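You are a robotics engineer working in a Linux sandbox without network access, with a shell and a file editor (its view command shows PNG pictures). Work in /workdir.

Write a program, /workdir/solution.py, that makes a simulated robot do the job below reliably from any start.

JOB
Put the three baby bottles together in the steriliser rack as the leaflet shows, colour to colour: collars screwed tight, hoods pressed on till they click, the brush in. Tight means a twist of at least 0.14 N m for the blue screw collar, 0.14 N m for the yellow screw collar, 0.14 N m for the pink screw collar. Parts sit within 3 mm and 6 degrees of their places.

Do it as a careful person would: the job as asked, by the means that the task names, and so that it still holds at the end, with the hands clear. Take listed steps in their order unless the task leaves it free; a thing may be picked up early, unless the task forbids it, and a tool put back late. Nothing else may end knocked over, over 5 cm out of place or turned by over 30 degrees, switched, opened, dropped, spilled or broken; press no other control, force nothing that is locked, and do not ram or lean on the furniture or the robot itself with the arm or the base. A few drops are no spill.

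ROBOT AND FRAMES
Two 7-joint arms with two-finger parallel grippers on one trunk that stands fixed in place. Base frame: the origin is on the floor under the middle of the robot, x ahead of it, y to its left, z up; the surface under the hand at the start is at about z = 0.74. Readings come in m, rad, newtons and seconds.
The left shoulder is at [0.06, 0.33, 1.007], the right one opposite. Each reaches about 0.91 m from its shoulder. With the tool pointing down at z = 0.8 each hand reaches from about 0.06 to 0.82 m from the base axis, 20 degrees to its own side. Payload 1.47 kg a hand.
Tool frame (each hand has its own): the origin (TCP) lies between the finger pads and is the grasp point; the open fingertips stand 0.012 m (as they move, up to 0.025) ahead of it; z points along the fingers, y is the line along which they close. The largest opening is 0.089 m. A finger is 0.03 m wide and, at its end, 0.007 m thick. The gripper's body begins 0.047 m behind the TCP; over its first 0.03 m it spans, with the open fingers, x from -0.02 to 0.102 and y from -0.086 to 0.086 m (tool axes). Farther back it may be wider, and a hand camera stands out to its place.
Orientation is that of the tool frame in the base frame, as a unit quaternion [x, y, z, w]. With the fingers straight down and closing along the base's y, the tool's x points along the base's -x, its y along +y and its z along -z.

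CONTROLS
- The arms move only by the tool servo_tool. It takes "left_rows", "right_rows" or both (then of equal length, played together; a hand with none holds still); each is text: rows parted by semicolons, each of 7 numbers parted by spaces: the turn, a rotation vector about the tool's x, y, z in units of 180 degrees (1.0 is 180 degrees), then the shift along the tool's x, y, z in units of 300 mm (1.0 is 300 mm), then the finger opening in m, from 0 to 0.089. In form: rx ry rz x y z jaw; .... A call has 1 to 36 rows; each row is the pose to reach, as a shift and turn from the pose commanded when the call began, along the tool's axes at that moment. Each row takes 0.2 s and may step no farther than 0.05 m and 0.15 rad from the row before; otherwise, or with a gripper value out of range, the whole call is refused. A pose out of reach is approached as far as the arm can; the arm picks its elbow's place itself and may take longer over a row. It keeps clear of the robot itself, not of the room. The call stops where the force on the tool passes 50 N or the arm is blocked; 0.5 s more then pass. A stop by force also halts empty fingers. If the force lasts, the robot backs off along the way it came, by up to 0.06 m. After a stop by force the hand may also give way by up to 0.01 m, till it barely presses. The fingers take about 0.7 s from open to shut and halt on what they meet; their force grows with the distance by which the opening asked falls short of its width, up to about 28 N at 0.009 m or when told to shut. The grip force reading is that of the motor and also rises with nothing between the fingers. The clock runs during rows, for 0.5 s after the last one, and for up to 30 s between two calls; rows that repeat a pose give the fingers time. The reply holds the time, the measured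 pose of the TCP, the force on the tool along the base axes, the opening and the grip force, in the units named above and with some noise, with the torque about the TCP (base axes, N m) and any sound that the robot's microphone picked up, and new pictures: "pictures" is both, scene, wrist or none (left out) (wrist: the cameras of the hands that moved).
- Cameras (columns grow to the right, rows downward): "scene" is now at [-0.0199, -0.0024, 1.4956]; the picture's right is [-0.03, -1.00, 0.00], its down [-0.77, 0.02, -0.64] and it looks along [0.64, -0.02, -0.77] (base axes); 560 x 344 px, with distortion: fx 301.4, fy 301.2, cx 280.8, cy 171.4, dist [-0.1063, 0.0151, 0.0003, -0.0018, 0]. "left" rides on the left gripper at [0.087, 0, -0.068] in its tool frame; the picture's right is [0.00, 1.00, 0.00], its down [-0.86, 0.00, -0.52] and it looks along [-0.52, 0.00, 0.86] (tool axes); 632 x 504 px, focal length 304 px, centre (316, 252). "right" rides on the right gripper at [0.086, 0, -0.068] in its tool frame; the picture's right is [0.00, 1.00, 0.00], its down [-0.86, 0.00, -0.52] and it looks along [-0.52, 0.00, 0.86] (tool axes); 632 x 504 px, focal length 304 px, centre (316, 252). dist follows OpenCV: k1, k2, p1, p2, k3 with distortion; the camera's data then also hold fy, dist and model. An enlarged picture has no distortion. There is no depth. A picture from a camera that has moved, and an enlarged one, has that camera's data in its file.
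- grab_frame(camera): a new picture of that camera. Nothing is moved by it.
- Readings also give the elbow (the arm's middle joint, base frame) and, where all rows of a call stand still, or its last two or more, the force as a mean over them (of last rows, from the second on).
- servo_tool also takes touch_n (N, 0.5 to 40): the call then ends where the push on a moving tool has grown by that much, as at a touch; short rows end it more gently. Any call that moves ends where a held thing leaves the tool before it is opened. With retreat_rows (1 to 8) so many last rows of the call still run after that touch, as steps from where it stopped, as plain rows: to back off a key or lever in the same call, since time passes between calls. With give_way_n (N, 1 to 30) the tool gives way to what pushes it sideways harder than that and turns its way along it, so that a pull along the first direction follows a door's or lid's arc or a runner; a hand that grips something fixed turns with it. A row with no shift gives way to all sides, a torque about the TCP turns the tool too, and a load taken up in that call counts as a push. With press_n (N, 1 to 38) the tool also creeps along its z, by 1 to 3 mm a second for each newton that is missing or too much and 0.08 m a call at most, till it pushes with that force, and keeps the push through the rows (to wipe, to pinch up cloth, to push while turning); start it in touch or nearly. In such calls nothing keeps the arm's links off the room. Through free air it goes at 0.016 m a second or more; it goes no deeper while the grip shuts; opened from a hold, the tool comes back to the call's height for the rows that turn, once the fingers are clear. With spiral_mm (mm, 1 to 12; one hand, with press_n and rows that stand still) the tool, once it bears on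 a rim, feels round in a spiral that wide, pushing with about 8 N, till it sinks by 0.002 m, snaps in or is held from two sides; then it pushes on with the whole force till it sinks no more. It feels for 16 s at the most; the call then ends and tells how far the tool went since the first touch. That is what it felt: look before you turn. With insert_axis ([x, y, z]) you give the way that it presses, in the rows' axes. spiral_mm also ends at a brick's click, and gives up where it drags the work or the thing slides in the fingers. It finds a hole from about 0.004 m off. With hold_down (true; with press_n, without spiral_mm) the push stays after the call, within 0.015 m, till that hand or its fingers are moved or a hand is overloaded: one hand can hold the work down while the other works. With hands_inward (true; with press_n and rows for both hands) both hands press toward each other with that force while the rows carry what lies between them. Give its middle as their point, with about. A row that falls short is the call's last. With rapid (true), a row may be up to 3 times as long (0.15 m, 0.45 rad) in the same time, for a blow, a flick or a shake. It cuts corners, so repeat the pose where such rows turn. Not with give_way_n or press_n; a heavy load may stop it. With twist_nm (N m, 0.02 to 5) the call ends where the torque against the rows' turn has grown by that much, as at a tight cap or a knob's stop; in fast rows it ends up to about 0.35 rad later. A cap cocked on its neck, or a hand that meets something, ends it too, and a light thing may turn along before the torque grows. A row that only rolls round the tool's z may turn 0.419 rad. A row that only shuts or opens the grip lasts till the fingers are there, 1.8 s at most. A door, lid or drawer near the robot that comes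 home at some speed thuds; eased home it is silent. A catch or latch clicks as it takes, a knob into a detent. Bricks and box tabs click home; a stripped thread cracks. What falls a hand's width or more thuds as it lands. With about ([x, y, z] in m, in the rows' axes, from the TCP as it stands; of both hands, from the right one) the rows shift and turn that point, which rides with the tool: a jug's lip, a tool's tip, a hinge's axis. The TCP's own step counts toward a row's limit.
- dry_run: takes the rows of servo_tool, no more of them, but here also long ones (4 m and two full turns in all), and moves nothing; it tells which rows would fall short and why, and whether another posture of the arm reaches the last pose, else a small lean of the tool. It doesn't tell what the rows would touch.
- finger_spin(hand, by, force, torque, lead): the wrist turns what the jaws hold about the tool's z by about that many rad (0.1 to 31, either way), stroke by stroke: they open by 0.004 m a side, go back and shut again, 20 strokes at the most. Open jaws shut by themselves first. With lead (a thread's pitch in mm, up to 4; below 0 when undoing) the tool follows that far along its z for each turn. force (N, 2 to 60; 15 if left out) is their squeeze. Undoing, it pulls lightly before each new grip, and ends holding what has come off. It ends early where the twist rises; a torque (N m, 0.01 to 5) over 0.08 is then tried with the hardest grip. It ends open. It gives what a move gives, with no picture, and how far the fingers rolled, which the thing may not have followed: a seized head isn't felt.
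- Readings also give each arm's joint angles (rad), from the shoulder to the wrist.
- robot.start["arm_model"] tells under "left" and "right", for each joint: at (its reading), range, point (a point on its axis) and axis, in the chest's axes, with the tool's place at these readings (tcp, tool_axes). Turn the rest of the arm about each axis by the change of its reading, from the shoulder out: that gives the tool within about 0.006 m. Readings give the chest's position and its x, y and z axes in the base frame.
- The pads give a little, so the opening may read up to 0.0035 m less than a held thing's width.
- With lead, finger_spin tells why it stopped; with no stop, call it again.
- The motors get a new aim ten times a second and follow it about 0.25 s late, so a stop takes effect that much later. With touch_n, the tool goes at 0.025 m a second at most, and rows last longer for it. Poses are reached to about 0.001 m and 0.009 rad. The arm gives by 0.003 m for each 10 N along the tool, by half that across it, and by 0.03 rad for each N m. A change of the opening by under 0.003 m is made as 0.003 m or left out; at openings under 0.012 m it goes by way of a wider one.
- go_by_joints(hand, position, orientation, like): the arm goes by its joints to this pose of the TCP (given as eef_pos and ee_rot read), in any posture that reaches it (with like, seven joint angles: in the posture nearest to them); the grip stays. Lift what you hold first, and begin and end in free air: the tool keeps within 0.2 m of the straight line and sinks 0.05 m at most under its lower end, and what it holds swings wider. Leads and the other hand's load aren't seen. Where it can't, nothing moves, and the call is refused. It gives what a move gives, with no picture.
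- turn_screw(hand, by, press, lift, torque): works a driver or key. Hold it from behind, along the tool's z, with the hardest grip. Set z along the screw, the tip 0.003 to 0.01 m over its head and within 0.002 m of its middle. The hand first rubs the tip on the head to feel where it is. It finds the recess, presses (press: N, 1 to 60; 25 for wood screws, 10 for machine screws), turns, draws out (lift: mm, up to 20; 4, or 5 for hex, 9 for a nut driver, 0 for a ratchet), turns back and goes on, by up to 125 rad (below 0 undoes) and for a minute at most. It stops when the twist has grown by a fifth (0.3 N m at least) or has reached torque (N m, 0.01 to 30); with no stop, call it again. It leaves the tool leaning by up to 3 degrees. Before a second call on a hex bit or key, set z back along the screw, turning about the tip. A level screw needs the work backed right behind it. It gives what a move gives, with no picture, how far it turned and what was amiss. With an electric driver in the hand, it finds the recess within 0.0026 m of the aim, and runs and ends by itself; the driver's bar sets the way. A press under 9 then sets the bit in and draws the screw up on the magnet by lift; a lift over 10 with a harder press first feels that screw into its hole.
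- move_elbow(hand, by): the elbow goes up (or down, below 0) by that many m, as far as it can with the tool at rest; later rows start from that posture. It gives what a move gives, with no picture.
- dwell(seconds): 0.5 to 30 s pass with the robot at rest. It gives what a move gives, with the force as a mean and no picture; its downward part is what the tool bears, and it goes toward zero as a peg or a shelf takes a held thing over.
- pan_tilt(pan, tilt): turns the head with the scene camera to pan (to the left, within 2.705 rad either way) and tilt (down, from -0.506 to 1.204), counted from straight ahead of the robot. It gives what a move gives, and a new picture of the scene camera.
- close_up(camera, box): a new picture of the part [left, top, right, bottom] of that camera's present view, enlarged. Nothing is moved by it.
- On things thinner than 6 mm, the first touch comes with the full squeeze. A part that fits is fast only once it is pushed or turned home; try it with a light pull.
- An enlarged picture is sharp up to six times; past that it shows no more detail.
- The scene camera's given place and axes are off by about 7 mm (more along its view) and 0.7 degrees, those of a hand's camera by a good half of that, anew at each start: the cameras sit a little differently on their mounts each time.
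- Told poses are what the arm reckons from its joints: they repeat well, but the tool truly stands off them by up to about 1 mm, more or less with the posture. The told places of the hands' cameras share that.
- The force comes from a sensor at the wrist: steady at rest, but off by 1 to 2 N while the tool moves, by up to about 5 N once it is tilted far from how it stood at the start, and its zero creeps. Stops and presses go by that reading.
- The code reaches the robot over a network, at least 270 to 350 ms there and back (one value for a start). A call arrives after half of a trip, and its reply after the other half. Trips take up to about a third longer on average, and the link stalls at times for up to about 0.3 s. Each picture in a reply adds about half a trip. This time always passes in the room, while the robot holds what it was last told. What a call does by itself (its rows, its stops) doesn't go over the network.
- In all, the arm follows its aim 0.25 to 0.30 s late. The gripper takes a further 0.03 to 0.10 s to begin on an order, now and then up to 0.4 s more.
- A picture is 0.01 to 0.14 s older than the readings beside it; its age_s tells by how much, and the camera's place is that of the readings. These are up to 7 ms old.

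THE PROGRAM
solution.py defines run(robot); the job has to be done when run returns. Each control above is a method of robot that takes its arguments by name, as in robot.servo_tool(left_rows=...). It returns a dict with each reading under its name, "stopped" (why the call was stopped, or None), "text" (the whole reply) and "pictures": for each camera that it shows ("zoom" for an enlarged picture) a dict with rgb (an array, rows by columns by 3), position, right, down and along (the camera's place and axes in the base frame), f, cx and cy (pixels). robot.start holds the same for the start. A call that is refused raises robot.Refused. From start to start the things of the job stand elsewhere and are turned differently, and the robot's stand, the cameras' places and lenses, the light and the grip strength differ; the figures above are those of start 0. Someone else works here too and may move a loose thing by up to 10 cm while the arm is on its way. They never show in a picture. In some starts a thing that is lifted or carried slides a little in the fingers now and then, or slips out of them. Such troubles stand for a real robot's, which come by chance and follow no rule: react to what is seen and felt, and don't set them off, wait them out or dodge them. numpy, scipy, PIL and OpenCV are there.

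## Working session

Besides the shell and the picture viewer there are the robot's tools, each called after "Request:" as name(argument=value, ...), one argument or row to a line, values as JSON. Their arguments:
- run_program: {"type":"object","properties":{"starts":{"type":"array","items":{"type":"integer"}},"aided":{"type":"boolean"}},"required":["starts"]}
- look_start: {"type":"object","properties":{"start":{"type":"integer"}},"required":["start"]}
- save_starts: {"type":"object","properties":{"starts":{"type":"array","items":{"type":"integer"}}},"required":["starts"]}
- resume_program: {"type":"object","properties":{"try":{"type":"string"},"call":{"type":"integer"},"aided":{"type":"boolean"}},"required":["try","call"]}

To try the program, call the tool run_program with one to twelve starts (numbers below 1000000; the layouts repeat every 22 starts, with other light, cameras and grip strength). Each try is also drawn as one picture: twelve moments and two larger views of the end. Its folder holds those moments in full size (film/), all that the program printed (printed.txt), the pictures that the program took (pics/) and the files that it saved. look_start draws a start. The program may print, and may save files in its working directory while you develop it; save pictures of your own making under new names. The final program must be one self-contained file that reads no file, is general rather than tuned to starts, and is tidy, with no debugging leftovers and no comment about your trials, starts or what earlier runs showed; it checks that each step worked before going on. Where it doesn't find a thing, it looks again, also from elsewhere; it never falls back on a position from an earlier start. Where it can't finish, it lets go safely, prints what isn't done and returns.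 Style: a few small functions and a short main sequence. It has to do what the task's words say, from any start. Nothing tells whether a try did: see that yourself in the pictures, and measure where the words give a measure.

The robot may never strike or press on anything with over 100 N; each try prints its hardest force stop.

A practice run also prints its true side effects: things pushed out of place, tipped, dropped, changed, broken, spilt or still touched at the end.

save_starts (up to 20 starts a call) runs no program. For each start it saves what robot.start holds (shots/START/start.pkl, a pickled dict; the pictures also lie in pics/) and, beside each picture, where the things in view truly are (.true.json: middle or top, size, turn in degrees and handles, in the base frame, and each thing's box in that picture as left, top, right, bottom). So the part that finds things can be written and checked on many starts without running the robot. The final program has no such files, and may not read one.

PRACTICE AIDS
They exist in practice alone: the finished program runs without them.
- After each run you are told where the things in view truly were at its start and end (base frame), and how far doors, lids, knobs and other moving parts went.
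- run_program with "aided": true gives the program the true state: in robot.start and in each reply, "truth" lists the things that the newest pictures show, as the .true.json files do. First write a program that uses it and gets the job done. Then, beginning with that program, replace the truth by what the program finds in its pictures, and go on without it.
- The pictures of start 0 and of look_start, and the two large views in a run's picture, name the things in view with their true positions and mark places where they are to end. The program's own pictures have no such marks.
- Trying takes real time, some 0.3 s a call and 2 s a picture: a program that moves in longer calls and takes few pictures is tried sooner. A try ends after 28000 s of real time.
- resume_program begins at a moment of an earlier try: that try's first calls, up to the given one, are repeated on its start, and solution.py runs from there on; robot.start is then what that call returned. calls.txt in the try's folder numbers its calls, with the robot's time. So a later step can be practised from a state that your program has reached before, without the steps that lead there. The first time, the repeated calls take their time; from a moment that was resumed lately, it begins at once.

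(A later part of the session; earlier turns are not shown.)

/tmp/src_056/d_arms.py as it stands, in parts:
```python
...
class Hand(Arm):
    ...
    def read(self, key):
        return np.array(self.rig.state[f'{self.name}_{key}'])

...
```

```bash
cd /workdir; ./t3 061_start123 38 100 210 | cut -c1-210
```

```text
#39 go_by {left} p=[0.3,0.4144,1.0602] F=[0.4,0.1,0.0] w=0.0648 
#40 go_by {right} p=[0.7939,-0.3031,0.9181] F=[-0.1,-0.4,0.5] w=0.0324 
#41 {pic,r2} p=[0.8047,-0.3011,0.8907] F=[-0.3,-0.2,0.1] w=0.0652 
 fit1 pink bottle n=1 was=0.64 score=0.92 d=[-1.4 -0.5 3. ] rot=2.8 err=[-1.2 -1.8 1.4] tilt 91.6/90
#42 {pic,r3,T6} p=[0.8159,-0.3019,0.823] F=[-0.3,-0.1,0.3] w=0.0652 
 fit2 pink bottle n=2 was=0.91 score=0.92 d=[ 0.3 -0. 0.3] rot=0.3 err=[-0.9 -1.9 1.7] tilt 91.3/90
#43 {r2,T6} p=[0.827,-0.3023,0.7786] F=[-0.2,-0.1,0.3] w=0.0652 
#44 {r1} p=[0.8269,-0.3023,0.7787] F=[-0.3,-0.2,0.4] w=0.0544 
#45 {pic,r4} p=[0.8264,-0.3025,0.8281] F=[-0.1,-0.4,-0.2] w=0.0544 
 fit3 held pink bottle n=1 was=0.53 score=0.80 d=[ 0.5 -0.3 1.7] rot=0.9 err=[-1.2 -2.4 2.3] tilt 90.5/90
 way right cost=0.7 w=0.055 slant=104 tilt=14 p=[ 0.6546 -0.345 0.7881]
#46 {r3} p=[0.7714,-0.305,0.953] F=[0.2,-0.3,0.1] w=0.0 stopped in row 3: the held thing left the tool; the commanded pose is now the measured one
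#47 {r1} p=[0.7716,-0.3049,0.9531] F=[0.3,-0.1,0.2] w=0.0652 
#48 {pic,r7} p=[0.7523,-0.3046,1.0715] F=[0.6,0.0,0.1] w=0.0652 
 TROUBLE the pink bottle had to be moved first
#49 go_by {right} p=[0.2993,-0.4066,1.0593] F=[0.4,0.5,0.3] w=0.0652 
 fit7 yellow bottle n=4 was=0.66 score=0.82 d=[ 0.8 -0.5 0.9] rot=0.1 err=[0.8 0.6 0.9] tilt 0.1/0
 fit8 yellow bottle n=4 was=0.66 score=0.82 d=[ 0.7 -0.9 1.7] rot=0.1 err=[0.7 0.1 1.7] tilt 0.1/0
 survey #55 rack [0.5431 0.004 0.76 ] 14 loose; 2 done
 == bottle blue #55
 way right cost=0.2 w=0.055 slant=0 tilt=0 p=[ 0.6818 -0.1452 0.8313]
#56 go_by {left} p=[0.3001,0.4145,1.0607] F=[0.5,0.0,-0.4] w=0.0884 
#57 go_by {right} p=[0.6822,-0.146,0.9509] F=[0.2,0.9,-0.1] w=0.0888 
#58 {pic,r2} p=[0.6818,-0.1456,0.9507] F=[0.2,1.1,0.0] w=0.0648 
 fit9 blue bottle n=1 was=0.75 score=0.82 d=[-0.2 -0.4 0. ] rot=0.0 err=[ 0.6 -0.6 0.6] tilt 0.0/0
#59 {pic,r3,T6} p=[0.6812,-0.1453,0.8757] F=[0.3,0.6,-0.2] w=0.0648 
 fit10 blue bottle n=2 was=0.83 score=0.82 d=[-0.1 -0.2 0.1] rot=0.0 err=[ 0.5 -0.7 0.6] tilt 0.0/0
#60 {r2,T6} p=[0.6808,-0.1459,0.8305] F=[0.6,0.7,0.7] w=0.0648 
#61 {r1} p=[0.6809,-0.1459,0.8307] F=[0.3,0.7,0.7] w=0.0544 
#62 {pic,r4} p=[0.6812,-0.1459,0.8804] F=[0.3,1.0,-0.1] w=0.0544 
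 fit11 held blue bottle n=1 was=0.76 score=0.89 d=[0.7 0.1 1.5] rot=0.1 err=[ 1.2 -0.7 1.2] tilt 0.2/0
 way right cost=0.0 w=0.055 slant=0 tilt=0 p=[0.5417 0.0985 0.8372]
#63 {r3} p=[0.6351,-0.1597,0.9813] F=[0.2,0.5,-0.1] w=0.0544 
#64 go_by {right} p=[0.5294,0.0848,0.98] F=[0.3,0.7,-0.5] w=0.0544 
#65 {pic,r2,T6} p=[0.5399,0.101,0.9515] F=[0.3,0.6,-0.2] w=0.0544 
 fit15 held blue bottle n=1 was=0.06 score=0.83 d=[-1.4 -1.3 0.2] rot=11.6 err=[ 1. -0.2 1.8] tilt 0.2/0
 fit17 yellow bottle n=1 was=0.56 score=0.79 d=[ 0.5 -0.8 0.7] rot=0.0 err=[0.5 0.3 0.7] tilt 0.0/0
#66 {pic,r3,T6} p=[0.5437,0.0974,0.8748] F=[0.5,0.8,-0.3] w=0.0544 
 fit20 held blue bottle n=1 was=0.16 score=0.82 d=[-1.5 -1.4 -0.4] rot=11.3 err=[ 1.8 -0.9 2. ] tilt 0.0/0
 fit22 yellow bottle n=2 was=0.70 score=0.79 d=[-0.1 -0.2 1.1] rot=0.0 err=[0.4 0. 1.1] tilt 0.0/0
#67 {r1,T6} p=[0.5436,0.0974,0.8749] F=[0.6,0.7,-0.2] w=0.0544 
#68 {r25,T6} p=[0.5432,0.0978,0.8388] F=[-0.2,0.9,0.3] w=0.0544 stopped in row 25: TOUCH
#69 {r1} p=[0.5433,0.0977,0.8388] F=[0.2,0.7,0.1] w=0.0652 
#70 {pic,r7} p=[0.5429,0.0979,0.9593] F=[0.4,0.7,0.0] w=0.0652 
 fit23 blue bottle n=1 was=0.66 score=0.69 d=[-0.1 0.4 0.3] rot=0.2 err=[ 0.6 -0.5 0.3] tilt 0.2/0
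 fit24 blue bottle n=1 was=0.66 score=0.74 d=[-0.7 0.5 -2.7] rot=1.3 err=[ 0. -0.4 -2.7] tilt 1.3/0
 == bottle pink #70
#71 go_by {right} p=[0.7608,-0.3481,0.9071] F=[0.4,0.7,-0.1] w=0.0652 
#72 {pic,r2} p=[0.7607,-0.3477,0.9068] F=[0.5,0.7,-0.2] w=0.0652 
 fit25 pink bottle n=1 was=0.31 score=0.92 d=[ 0.2 -0.8 3.5] rot=0.5 err=[-0.9 -2.2 5. ] tilt 91.4/90
#73 {pic,r3,T6} p=[0.7637,-0.3468,0.835] F=[0.4,0.5,0.3] w=0.0652 
 fit26 pink bottle n=2 was=0.77 score=0.92 d=[ 0.8 0.4 -1.4] rot=1.0 err=[-0.1 -1.7 3.6] tilt 90.4/90
#74 {r2,T6} p=[0.7699,-0.3421,0.7861] F=[0.2,0.6,0.2] w=0.0652 
#75 {r1} p=[0.7697,-0.3421,0.7865] F=[0.0,0.3,-0.2] w=0.0536 
#76 {pic,r4} p=[0.7699,-0.3422,0.837] F=[0.2,-0.2,0.4] w=0.024 stopped in row 4: the held thing left the tool; the commanded pose is now the measured one
 TROUBLE stopped in row 4: the held thing left the tool; the commanded pose is now the measured one
#77 {r1} p=[0.77,-0.3424,0.8365] F=[0.0,0.4,0.3] w=0.0652 
#78 {pic,r7} p=[0.7631,-0.3485,0.9566] F=[0.2,0.7,0.0] w=0.0652 
#79 go_by {right} p=[0.3001,-0.4061,1.0595] F=[0.3,0.6,-0.3] w=0.0652 
 fit27 yellow bottle n=4 was=0.60 score=0.75 d=[-0.4 -0.9 -1.2] rot=0.2 err=[-0.3 0.2 -1.2] tilt 0.2/0
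 fit28 yellow bottle n=4 was=0.60 score=0.73 d=[ 0.2 -0.8 -1.7] rot=1.7 err=[ 0.4 0.3 -1.7] tilt 1.7/0
 fit29 blue bottle n=4 was=0.63 score=0.72 d=[-0. -0. 1.] rot=0.2 err=[-0.7 0. 1. ] tilt 0.2/0
 fit30 blue bottle n=4 was=0.63 score=0.73 d=[0. 0.1 1. ] rot=0.4 err=[-0.6 0.1 1. ] tilt 0.4/0
 fit31 pink bottle n=4 was=0.02 score=0.09 d=[-0.5 -1.7 -0.8] rot=0.0 err=[ 0.4 -95.6 -0.8] tilt 0.0/0
 fit32 pink bottle n=4 was=0.02 score=0.21 d=[-4.3 -8.7 -3.9] rot=17.5 err=[ -3.4 -102.6 -3.9] tilt 17.8/0
 survey #85 rack [0.5431 0.0041 0.76 ] 12 loose; 3 done
 == bottle pink #85
 TROUBLE no pink bottle is to be seen
#86 go_by {left} p=[0.2996,0.4141,1.0599] F=[0.4,-0.1,-0.4] w=0.0884 
#87 go_by {right} p=[0.3,-0.406,1.0602] F=[0.6,0.9,-0.1] w=0.0888 
 fit33 yellow bottle n=4 was=0.62 score=0.70 d=[-0.7 -0.3 -1.3] rot=0.0 err=[ 0.1 0.6 -1.3] tilt 0.0/0
 fit34 yellow bottle n=4 was=0.62 score=0.61 d=[-1.9 2.7 -0.5] rot=4.9 err=[-1.2 3.6 -0.5] tilt 4.9/0
 fit35 blue bottle n=4 was=0.75 score=0.79 d=[-0. 0.7 -0.2] rot=0.1 err=[ 0.3 0.6 -0.2] tilt 0.1/0
 fit36 blue bottle n=4 was=0.75 score=0.76 d=[-0.7 0.4 -2.1] rot=1.8 err=[-0.3 0.3 -2.1] tilt 1.8/0
 fit37 pink bottle n=4 was=0.13 score=0.15 d=[-1.8 -5.5 -1.8] rot=0.1 err=[ -0.7 -99.6 -1.8] tilt 0.1/0
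 fit38 pink bottle n=4 was=0.13 score=0.37 d=[ 9.8 5.2 -36.7] rot=24.9 err=[ 10.9 -88.9 -36.7] tilt 25.7/0
 survey #93 rack [0.5437 0.0039 0.76 ] 13 loose; 3 done
 == bottle pink #93
 way right cost=1.9 w=0.040 slant=15 tilt=11 p=[ 0.5315 -0.0956 0.84 ]
#94 go_by {left} p=[0.3004,0.4139,1.0606] F=[0.3,-0.2,0.0] w=0.0888 
#95 go_by {right} p=[0.5185,-0.101,0.9585] F=[0.6,0.1,-0.1] w=0.0888 
#96 {pic,r2} p=[0.518,-0.1012,0.9586] F=[0.4,0.5,0.2] w=0.05 
 fit39 pink bottle n=1 was=0.14 score=0.41 d=[-1.3 -2.3 0.1] rot=10.8 err=[ 9.6 -91.2 -36.6] tilt 14.9/0
#97 {pic,r3,T6} p=[0.5405,-0.0933,0.8887] F=[0.2,0.9,0.7] w=0.05 
 fit40 pink bottle n=2 was=0.22 score=0.32 d=[ 3.5 2.3 -0.5] rot=3.5 err=[ 13.1 -88.9 -37.1] tilt 11.4/0
#98 {r2,T6} p=[0.5477,-0.0889,0.8434] F=[0.2,1.2,-0.1] w=0.05 
#99 {r1} p=[0.5478,-0.0891,0.8437] F=[0.6,1.3,-0.1] w=0.0 
 TROUBLE the fingers missed the pink bottle
#100 {r1} p=[0.5478,-0.0891,0.8436] F=[0.4,1.3,0.0] w=0.0496 
```

View /workdir/runs/061_start123/film.png

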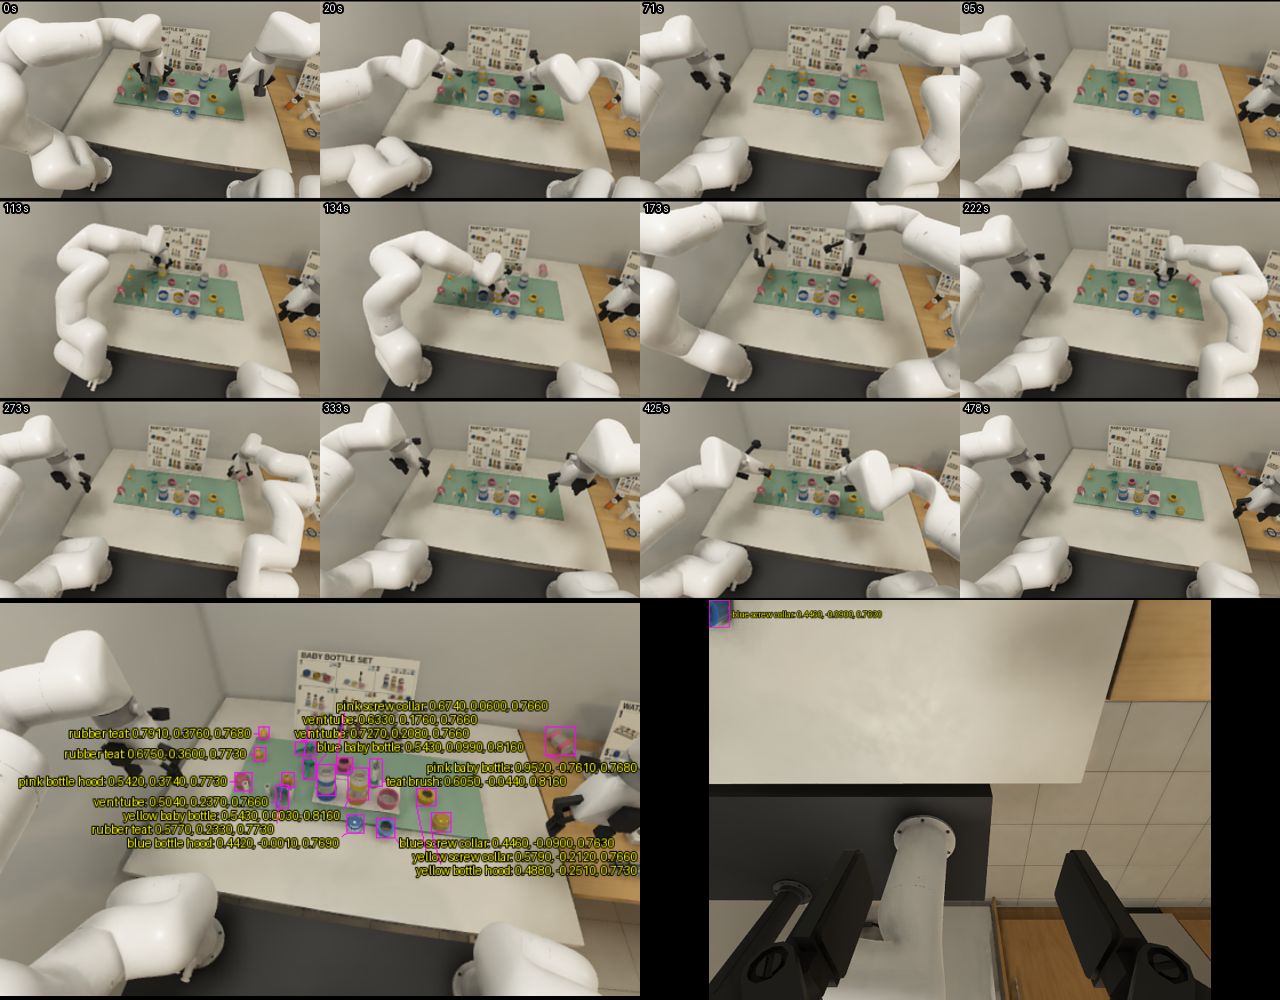

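```bash
cd /workdir; cat > /tmp/b.py <<'E'
import re,glob,collections
N=collections.Counter()
for f in sorted(glob.glob('runs/0[4-6][0-9]_start*/trace.txt')):
    if int(f[5:8])<45: continue
    L=open(f).read().split('\n'); job=way=''; since=0; z0=0
    for i,l in enumerate(L):
        if l.startswith('    =='): job=l.split('#')[0][7:]; way=''
        if l.startswith('      way') and not way: way=' '.join(l.split()[2:6])
        if l.startswith('#'):
            z=float(re.search(r'p=\[.*?, .*?, (.*?)\]',l)[1])
            g=float(re.search(r' g=(\S+)',l)[1])
            if g<5: since=0
            else:
                since+=1
                if since==1: z0=z; w0=re.search(r' w=(\S+)',l)[1]; g0=g
            if 'left the tool' in l: print(f[5:-10],l.split()[0],job,way,'call',since,'lift %.0f'%((z-z0)*1000),'w0',w0,'g',g0,re.search(r"(servo|go_by) {.*?}",l)[0][:60], re.search(r'in row \d+|$',l)[0])
        if 'slipped out' in l: print(f[5:-10],job,way,'SLIPPED OUT')
E
python3 /tmp/b.py; ls -d runs/0[4-6][0-9]_start* | awk -F/ '$2>="045"' | wc -l
```

```text
046_start34 #133 teat pink   call 2 lift 50 w0 0.0208 g 27.7 servo {'pictures': 'wrist', 'left_rows': 4} in row 4
047_start54 #15 brush socket  cost=0.1 w=0.022 slant=15 tilt=15 call 3 lift 148 w0 0.0218 g 27.4 servo {'right_rows': 3} in row 3
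056_start100 #368 hood yellow  cost=1.2 w=0.049 slant=15 tilt=15 call 1 lift 0 w0 0.0 g 21.9 go_by {'hand': 'right'} 
056_start107 #176 teat blue  cost=0.5 w=0.030 slant=15 tilt=20 call 3 lift 100 w0 0.0212 g 28.0 servo {'left_rows': 2} in row 2
056_start107 #423 hood blue  cost=0.6 w=0.049 slant=120 tilt=30 call 4 lift 100 w0 0.046 g 25.3 servo {'left_rows': 14} in row 14
058_start119 #120 vent blue  cost=2.0 w=0.040 slant=60 tilt=14 call 4 lift 92 w0 0.0385 g 27.2 go_by {'hand': 'left'} 
060_start129 #515 hood blue  cost=1.1 w=0.049 slant=15 tilt=15 call 0 lift 49 w0 0.0512 g 26.4 servo {'pictures': 'wrist', 'left_rows': 4} in row 4
060_start132 #30 bottle yellow  cost=0.2 w=0.055 slant=0 tilt=0 call 1 lift 0 w0 0.0 g 22.4 go_by {'hand': 'left'} 
061_start123 #46 bottle pink  cost=0.7 w=0.055 slant=104 tilt=14 call 3 lift 174 w0 0.0544 g 27.5 servo {'right_rows': 3} in row 3
061_start123 #76 bottle pink   call 0 lift 50 w0 0.0536 g 27.4 servo {'pictures': 'wrist', 'right_rows': 4} in row 4
90
```

```bash
cd /workdir; src/build dev "MOST=10"; wc -l solution.py src/*.py; ls runs | tail -5
```

```text
1664 lines
  1664 solution.py
   227 src/a_base.py
   229 src/b_see.py
   246 src/c_find.py
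   205 src/d_arms.py
    79 src/dbg.py
   239 src/e_plan.py
   420 src/f_steps.py
    90 src/spy.py
  3399 total
060_start128
060_start129
060_start132
060_start133
061_start123
```

```bash
cd /workdir; cat src/f_steps.py
```

```text
# ---------------------------------------------------------------- moving and looking

TOUCH = 6  # the force that ends a guarded move
# Where the left and the right hand look from in a survey: x, y, z, yaw and pitch.
STATIONS = [((.55, .24, 1.03, -90, 0), (.55, -.14, 1.03, 90, 0)), ((.62, .45, 1., 0, 30), (.58, -.06, 1., 0, 30)),
            ((.6, .18, 1., 0, 30), (.63, -.34, 1., 0, 30)), ((.56, .08, 1.07, 0, 5), (.55, -.36, 1.03, 0, 10)),
            ((.46, .36, 1., 0, 10), (.46, -.24, 1., 0, 10)), ((.47, .24, 1.02, -15, 37), (.47, -.12, 1.02, 15, 37))]
SHIFTS = np.array([[0, 0, 0], [-.04, .04, .03], [.02, -.05, .05], [-.08, 0, .08]])


def survey(scene, rig, attempt, views=()):
    """Looks the table over with both hands, from other places at each attempt."""
    views, shift = list(views), SHIFTS[attempt % len(SHIFTS)]
    for hand in rig.hands:
        hand.jaw = WIDE
    for station in STATIONS:
        goals = [pointing(place[:3] + shift, *place[3:]) for place in station]
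        rig.play({hand: hand.beeline(goal) for hand, goal in zip(rig.hands, goals)}, look=True)
        views += [hand.view() for hand in rig.hands]
    if not scene.update(views):
        raise Trouble('the rack is not to be seen')
    for hand in rig.hands:
        hand.rest[1, 3] = np.clip(scene.board[1, 3] + .41 * hand.side, -.52, .52)


def travel(scene, hand, goal, posture, look=False):
    """Takes the hand over all that stands between to the goal, in a posture like the given one.

    Where the arm will not go by its joints, as with some loads, the tool is led along the same path.
    """
    if not close(hand.aim, goal, .08, .2):
        poses, postures = plan_swings(scene, hand, goal, posture)
        if not close(hand.aim, poses[0], .001, .01):
            hand.move(poses[0])
        by_joints = True
        for start, end, pose in zip(postures, postures[1:], poses[1:]):
            if not (by_joints := by_joints and hand.swing(pose, end)):
                hand.move(*hand.route(start, end, pose))
    if look or not close(hand.aim, goal, .002, .02):
        hand.move(goal, look=look, **{'touch_n': TOUCH} if hand.held else {})
    if not close(hand.pose, goal, .01, .08):
        raise Trouble(f'the {hand.name} hand falls short')


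def park(scene, hand):
    if not close(hand.aim, hand.rest, .02, .2):
        travel(scene, hand, hand.rest, hand.posture(hand.rest))


def creep(hand, *goals, look=False):
    """Moves slowly where nothing should be touched."""
    if hand.move(*goals, look=look, touch_n=TOUCH):
        raise Trouble(f'something is in the way of the {hand.name} hand')


def view_of(scene, hand):
    """The hand's newest picture, with all that may hide something in it."""
    view = hand.view().among(scene.things()[1], hand.pose[:3, 3])
    view.screens.append((hand.other.pose, gripper_boxes(hand.other.width)))
    if hand.held:
        view.things.append(hand.held.at(view.tool @ hand.held.pose))
    return view


def sight(parts, views, doubt, unseen=0):
    """The motion that takes the parts to where the views show them; the last view must not speak against it.

    unseen is the agreement that counts if next to nothing of them is in sight.
    """
    motion = track(parts, views, doubt)[1]
    found = [part.at(motion @ part.pose) for part in parts]
    if min(agreement(found, views, unseen), agreement(found, views[-1:], 1)) < LIKELY:
        raise Trouble(f'the {parts[0].name} is not where it was')
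    return motion


def measure(hand, doubt=HELD):
    """Finds how the carried part sits in the fingers, which squash it if it is soft, and whether it has slipped."""
    view, held, squash = hand.view(), hand.held, hand.width / hand.span
    if squash < .5:
        hand.held = None
        raise Trouble(f'the {held.name} has slipped out')
    shaped = view.tool @ np.diag([1, squash if held.kind in SOFT else 1, 1, 1])
    guesses = [(LIKELY, held.pose), (agreement([held.at(shaped @ held.pose)], [view]), held.pose)]
    swings = np.arange(.2, 1.7 if held.kind in LONG else .3, .2)
    slips = [(SLIPPED, tilt, min(.1 + .3 * abs(tilt), .3)) for tilt in (0, *swings, *-swings)]
    for each, tilt, penalty in (doubt, 0, 0), *slips:
        if best(guesses)[0][0] + penalty < 1:
            pose = frame(turn(Y * tilt), PADS) @ moved(held.pose, -PADS)
            score, motion = track([held.at(shaped @ pose)], [view], each, view.tool)
            guesses.append((score - penalty, inv(view.tool) @ motion @ view.tool @ pose))
    hand.held = held.at(best(guesses)[0][1])
    if not close(hand.held.pose, held.pose, np.inf, .5):
        raise Trouble(f'the {held.name} has swung round in the fingers')


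# ---------------------------------------------------------------- taking and putting

# How far over their seats these parts may stop when held by their wide ends; they drop in when let go.
SHORT = {'vent': .02, 'teat': .017}
NUDGES = .0015 * np.array([0 * X, X, -X, Y, -Y])


def reach(scene, way, part, doubt):
    """Brings the fingers to the part, steering by two looks at it, and returns the part as it was seen."""
    hand, grasp, views = way.hand, inv(part.pose) @ way.tool, []
    scene.tried.append(way.tool)
    hand.span, hand.jaw = way.grasp.width, way.grasp.width and way.grasp.width + 2 * GAP
    above, aside = hover(way.tool), way.tool[:3, 1] * .085
    aside *= np.sign(aside @ (hand.shoulder - above[:3, 3])) * part.end_on((above @ CAMERA)[:3, 3])
    travel(scene, hand, moved(above, aside), way.joints, look=True)
    views.append(view_of(scene, hand))
    part = part.at(sight([part], views, doubt) @ part.pose)
    if aside.any():
        hand.move(hover(part.pose @ grasp))
    hand.engaged = True
    creep(hand, backed(part.pose @ grasp, .045), look=True)
    views.append(view_of(scene, hand))
    part = scene.settled(part.at(sight([part], views, doubt) @ part.pose), views[-1].eye)
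    touched = hand.move(backed(part.pose @ grasp, .04), part.pose @ grasp, touch_n=TOUCH)
    if not close(hand.pose, part.pose @ grasp, .005, .1):
        raise Trouble(f'the fingers cannot get at the {part.name}')
    if touched:
        hand.move(backed(hand.aim, .002))
    return part


def grab(scene, way, part, doubt):
    """Closes the fingers on the part and returns it in the tool frame."""
    hand, part = way.hand, reach(scene, way, part, doubt)
    hand.grip(0)
    if not .6 * hand.span < hand.width < hand.span + .004:
        raise Trouble(f'the fingers missed the {part.name}')
    return part.at(inv(hand.pose) @ part.pose)


def draw_back(hand):
    """Takes the fingers back and up, or straight up if the arm is too short for that, ending with a picture."""
    hand.held, hand.engaged, goal = None, False, hover(hand.aim)
    hand.move(goal, stride=.02, look=True)
    if not close(hand.pose, goal, .03, .3):
        hand.move(moved(hand.aim, UP * .08), stride=.02, look=True)


def let_go(hand):
    hand.grip(min(max(hand.span, hand.width) + 2 * GAP, WIDE))
    draw_back(hand)


def take(scene, way, part):
    hand = way.hand
    park(scene, hand.other)
    hand.held, hand.origin = grab(scene, way, part, STANDING if part.flat else RESTING), part
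    scene.loose = [other for other in scene.loose if other is not part]
    hand.move(moved(hand.aim, UP * .05), stride=.02, look=True)
    measure(hand, HELD if part.flat else SLIPPED)


def holding(scene, hand, goal):
    """The best way to hold the carried part at the goal."""
    options = [Grasp(inv(spun(hand.held.pose, spin)), hand.span, 0) for spin in SPINS[:6] / 6]
    return feasible(cheapest(placings(scene, hand, goal, options)), goal)


def aligned(tool, held, goal):
    """The tool pose nearest to this one that brings the carried part onto the goal's axis and foot."""
    axes = (tool @ held.pose)[:3, :3]
    return frame(turn(np.cross(axes[:, 2], goal[:3, 2])) @ axes, goal[:3, 3]) @ inv(held.pose)


def line_up(scene, way, seat, slot, rise):
    """Steers the carried part to just over the stack by two looks, and returns the tool pose for the seat."""
    hand, tool, views = way.hand, way.tool, []
    travel(scene, hand, moved(backed(tool, .045), UP * (rise + .03)), way.joints, look=True)
    for last in (False, True):
        measure(hand)
        views.append(view_of(scene, hand))
        scene.move_rack(sight(scene.landmarks(), views, STACKED, unseen=1))
        if seat.kind == 'teat':  # it has the least play, so it goes by its own vent
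            scene.move_rack(fit(scene.stack(slot)[-1:], views, STACKED))
        if last and slot in SLOTS and agreement(scene.stack(slot)[-1:], views, 1) < GONE:
            raise Trouble(f'the {seat.name} has nothing to go onto')
        tool = aligned(tool, hand.held, scene.seat(seat.kind, slot).pose)
        creep(hand, moved(tool, UP * rise), look=not last)
    return tool


def sink(hand, tool, held, twist):
    """Lowers the held part till it bears, twisting to and fro over the last stretch; tells how far short it stops."""
    goal, heights = tool @ held.pose, np.arange(twist, -.0041, -.0015) if twist else [-.004]
    swings = itertools.cycle(np.array([0, 1, 2, 1, 0, -1, -2, -1]) * (.135 if twist else 0))
    path = [moved(spun(goal, swing), UP * height) @ inv(held.pose) for height, swing in zip(heights, swings)]
    hand.move(*path, touch_n=TOUCH)
    return (hand.pose - tool)[2, 3]


def put(scene, hand, kind, slot):
    """Sets the carried part into its seat and lets go."""
    seat = scene.seat(kind, slot)
    way = holding(scene, hand, seat)
    scene.tried.append(way.tool)
    rise = max(part.top for part in scene.stack(slot)) - seat.pose[2, 3] + .01
    short = SHORT.get(kind, .004) if hand.span > .02 else .004
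    for nudge in NUDGES:
        tool = line_up(scene, way, seat, slot, rise)
        if sink(hand, moved(tool, nudge), hand.held, TWISTS.get(kind, 0)) < short:
            scene.done.add((kind, slot))
            return let_go(hand)
        hand.move(moved(hand.aim, UP * (rise - (hand.aim - tool)[2, 3])), stride=.01)
    raise Trouble(f'the {seat.name} does not go in')


def set_down(scene, hand, goal):
    """Lowers the carried part onto the table at the goal, or else on a free place, and lets go."""
    for goal in itertools.chain([] if scene.slot_under(goal.middle) else [goal], resting_places(scene, goal)):
        with contextlib.suppress(Trouble):
            if hand.held:
                way = holding(scene, hand, goal)
                travel(scene, hand, hover(way.tool), way.joints, look=True)
                measure(hand)
                hand.move(moved(aligned(way.tool, hand.held, goal), UP * .02), touch_n=TOUCH)
            break
    if hand.held:
        hand.move(moved(hand.aim, -UP * (scene.gap(hand.held.at(hand.aim @ hand.held.pose)) + .004)), touch_n=TOUCH)
        scene.loose.append(hand.held.at(hand.pose @ hand.held.pose))
    let_go(hand)


def shift(scene, rig, part, seat=None):
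    """Moves a loose part, if it can, to a free place from where it can go to the seat; the job then starts anew."""
    way, goal = plan_shift(scene, rig, part, seat)
    if goal:
        take(scene, way, part)
        set_down(scene, way.hand, goal)
        raise Trouble(f'the {part.name} had to be moved first')


def make_room(scene, rig, plan, places, spare=None):
    """Moves aside a loose part near the places, not the spare one, that keeps plan(scene) from finding a good way."""
    near = sorted(scene.without([spare]).loose, key=lambda part: norm(part.middle - places, axis=1).min())[:4]
    for count, part in enumerate(near, 1):
        if plan(scene.without(near[:count]))[0] < LAST_RESORT:
            return shift(scene, rig, part)


def from_above(scene, rig, part, holds):
    """The best way to come straight down on a seated part, once the other hand is parked."""
    rows = [ways(scene, hand, part, grasps(part, holds, [0]), twisting=True)[0] for hand in rig.hands]
    way = feasible(cheapest(sum(rows, [])), part)
    park(scene, way.hand.other)
    return way


def settle(scene, rig, slot):
    """Twists a vent home by its stem, since one that has dropped in may stick askew; returns the hand that did so."""
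    vent = scene.seat('vent', slot)
    way = from_above(scene, rig, vent, SETTLING)
    held = grab(scene, way, vent, STACKED)
    sink(way.hand, way.hand.aim, held, .006)
    let_go(way.hand)
    return way.hand


def inspect(scene, hand, kind, slot):
    """Checks in the hand's newest picture that the job just done has left its part in place."""
    scene.check_stack(slot, [view_of(scene, hand)])
    if (kind, slot) not in scene.done:
        raise Trouble('the part does not sit in its place')


def feasible(way, part):
    if way.cost == np.inf:
        raise Trouble(f'there is no way to handle the {part.name}')
    return way


# ---------------------------------------------------------------- the steps of the leaflet

TIGHT, MOST_TURNS = .22, 3.5  # the twist aimed at in N m, and more turns than a collar ever needs


def assemble(scene, rig, kind, slot):
    """Brings a loose part to its seat. If no one grasp will do, a part in the way or the part itself is moved first."""
    seat, snaps = scene.seat(kind, slot), rig.snaps
    parts = [part for part in scene.loose if part.name == seat.name]
    parts = [part for part in parts if scene.slot_under(part.middle) == slot] or parts
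    if not parts:
        raise Trouble(f'no {seat.name} is to be seen')
    way, part = min(((plan_move(scene, rig, part, seat), part) for part in parts), key=lambda plan: plan[0].cost)
    if way.cost >= LAST_RESORT:
        make_room(scene, rig, lambda scene: plan_move(scene, rig, part, seat), [part.middle, seat.middle], part)
        shift(scene, rig, part, seat)
    if way.cost == np.inf:
        shift(scene, rig, part)
    hand = feasible(way, part).hand
    take(scene, way, part)
    put(scene, hand, kind, slot)
    if kind == 'vent' and hand.span > .02:
        hand = settle(scene, rig, slot)
    if kind == 'hood' and rig.snaps > snaps:
        scene.done.add(('pressing', slot))
    inspect(scene, hand, kind, slot)


def threaded(tool, angle):
    """The pose of a tool that points down, once it has turned with a collar by the angle."""
    return moved(spun(tool, angle), -UP * PITCH * angle / (2 * np.pi))


def stroke(hand, start, angle, careful=0):
    """Grips the collar at the start pose and turns it by the angle at most; tells whether it got tight, and lets go.

    A stop by twist turns the tool back a little, so the turn goes on in short plain steps once the collar resists.
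    careful is the number of such steps to begin with.
    """
    if not close(hand.aim, start, .002, .02):
        hand.move(start)
    zero, twist = hand.read('moment')[2], 0
    hand.grip(0)
    if abs(hand.width - hand.span) > .004:
        raise Trouble('the fingers missed the collar')
    while twist < TIGHT and (left := angle - rotvec(inv(start) @ hand.aim)[2]) > .03:
        if careful or twist > .06:
            hand.move(threaded(hand.aim, .07))
            twist, careful = hand.read('moment')[2] - zero, max(careful - 1, 0)
        else:
            careful = 5 * hand.move(threaded(hand.aim, left), swing=.13, twist_nm=.08)
    hand.grip(hand.span + 2 * GAP)
    return twist >= TIGHT


def screw(scene, rig, slot):
    """Tightens a collar stroke by stroke while the other hand steadies the bottle; a second grip confirms it."""
    bottle, collar = scene.seat('bottle', slot), scene.seat('collar', slot)
    cost, hold, way, angle = plan_screwing(scene, rig, slot)
    if cost == np.inf:
        make_room(scene, rig, lambda scene: plan_screwing(scene, rig, slot), [bottle.middle - X * .1])
    hand = feasible(way if cost < np.inf else NO_WAY, collar).hand
    park(scene, hand)
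    grab(scene, hold, bottle, STACKED)
    reach(scene, way, collar, STACKED)
    first = hand.aim
    for turned in np.arange(0, MOST_TURNS * 2 * np.pi, angle):
        start = moved(first, -UP * min(THREAD, PITCH * turned / (2 * np.pi)))
        if stroke(hand, start, angle) and stroke(hand, spun(start, angle / 2 - .2), .45, careful=7):
            break
    else:
        raise Trouble(f'the {collar.name} does not get tight')
    scene.done.add(('screwing', slot))
    draw_back(hand)
    inspect(scene, hand, 'screwing', slot)
    park(scene, hand)
    let_go(hold.hand)


def press(scene, rig, slot):
    """Pushes a hood down with the shut fingers till it is heard to snap on."""
    hood, snaps = scene.seat('hood', slot), rig.snaps
    way = from_above(scene, rig, hood, PRESSING)
    reach(scene, way, hood, STACKED)
    for force in (24, 32):
        if rig.snaps == snaps:
            way.hand.move(way.hand.aim, wait=14, press_n=force)
    draw_back(way.hand)
    if rig.snaps == snaps:
        raise Trouble(f'the {hood.name} does not click')
    scene.done.add(('pressing', slot))
    inspect(scene, way.hand, 'pressing', slot)


def withdraw(scene, rig):
    """Frees both hands, the empty and the upper one first, and parks them."""
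    for hand in sorted(rig.hands, key=lambda hand: (bool(hand.held), -hand.aim[2, 3])):
        if hand.held:
            set_down(scene, hand, hand.origin)
        elif hand.engaged:
            let_go(hand)
        park(scene, hand)


def next_job(scene, failures):
    """The job to do now: of the leaflet's first unfinished step, the one that has failed least."""
    left = [job for job in JOBS if job not in scene.done]
    return min((job for job in left if job[0] == left[0][0]), key=failures.count, default=None)


def perform(scene, rig, kind, slot):
    if kind == 'screwing':
        screw(scene, rig, slot)
    elif kind == 'pressing':
        press(scene, rig, slot)
    else:
        assemble(scene, rig, kind, slot)


def run(robot):
    """Does the jobs in turn. The table is surveyed at first, after each trouble, and at last to check the work."""
    rig, scene, failures = Rig(robot), Scene(), []
    views = [hand.view() for hand in rig.hands]
    for attempt in range(30):
        job = next_job(scene, failures)
        if failures.count(job) == 7:
            break
        try:
            if scene.rack is not None:
                withdraw(scene, rig)
            survey(scene, rig, attempt, [] if attempt else views)
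            if not next_job(scene, failures):
                break
            while job := next_job(scene, failures):
                perform(scene, rig, *job)
                scene.tried.clear()
        except (Trouble, robot.Refused) as trouble:
            print(f'Looking again: {trouble}.')
            failures.append(job)
    if scene.rack is not None:
        with contextlib.suppress(Trouble, robot.Refused):
            withdraw(scene, rig)
    left = [f'{kind} ({slot})' for kind, slot in JOBS if (kind, slot) not in scene.done]
    print('Not done: ' + ', '.join(left) if left else 'All done.')
```

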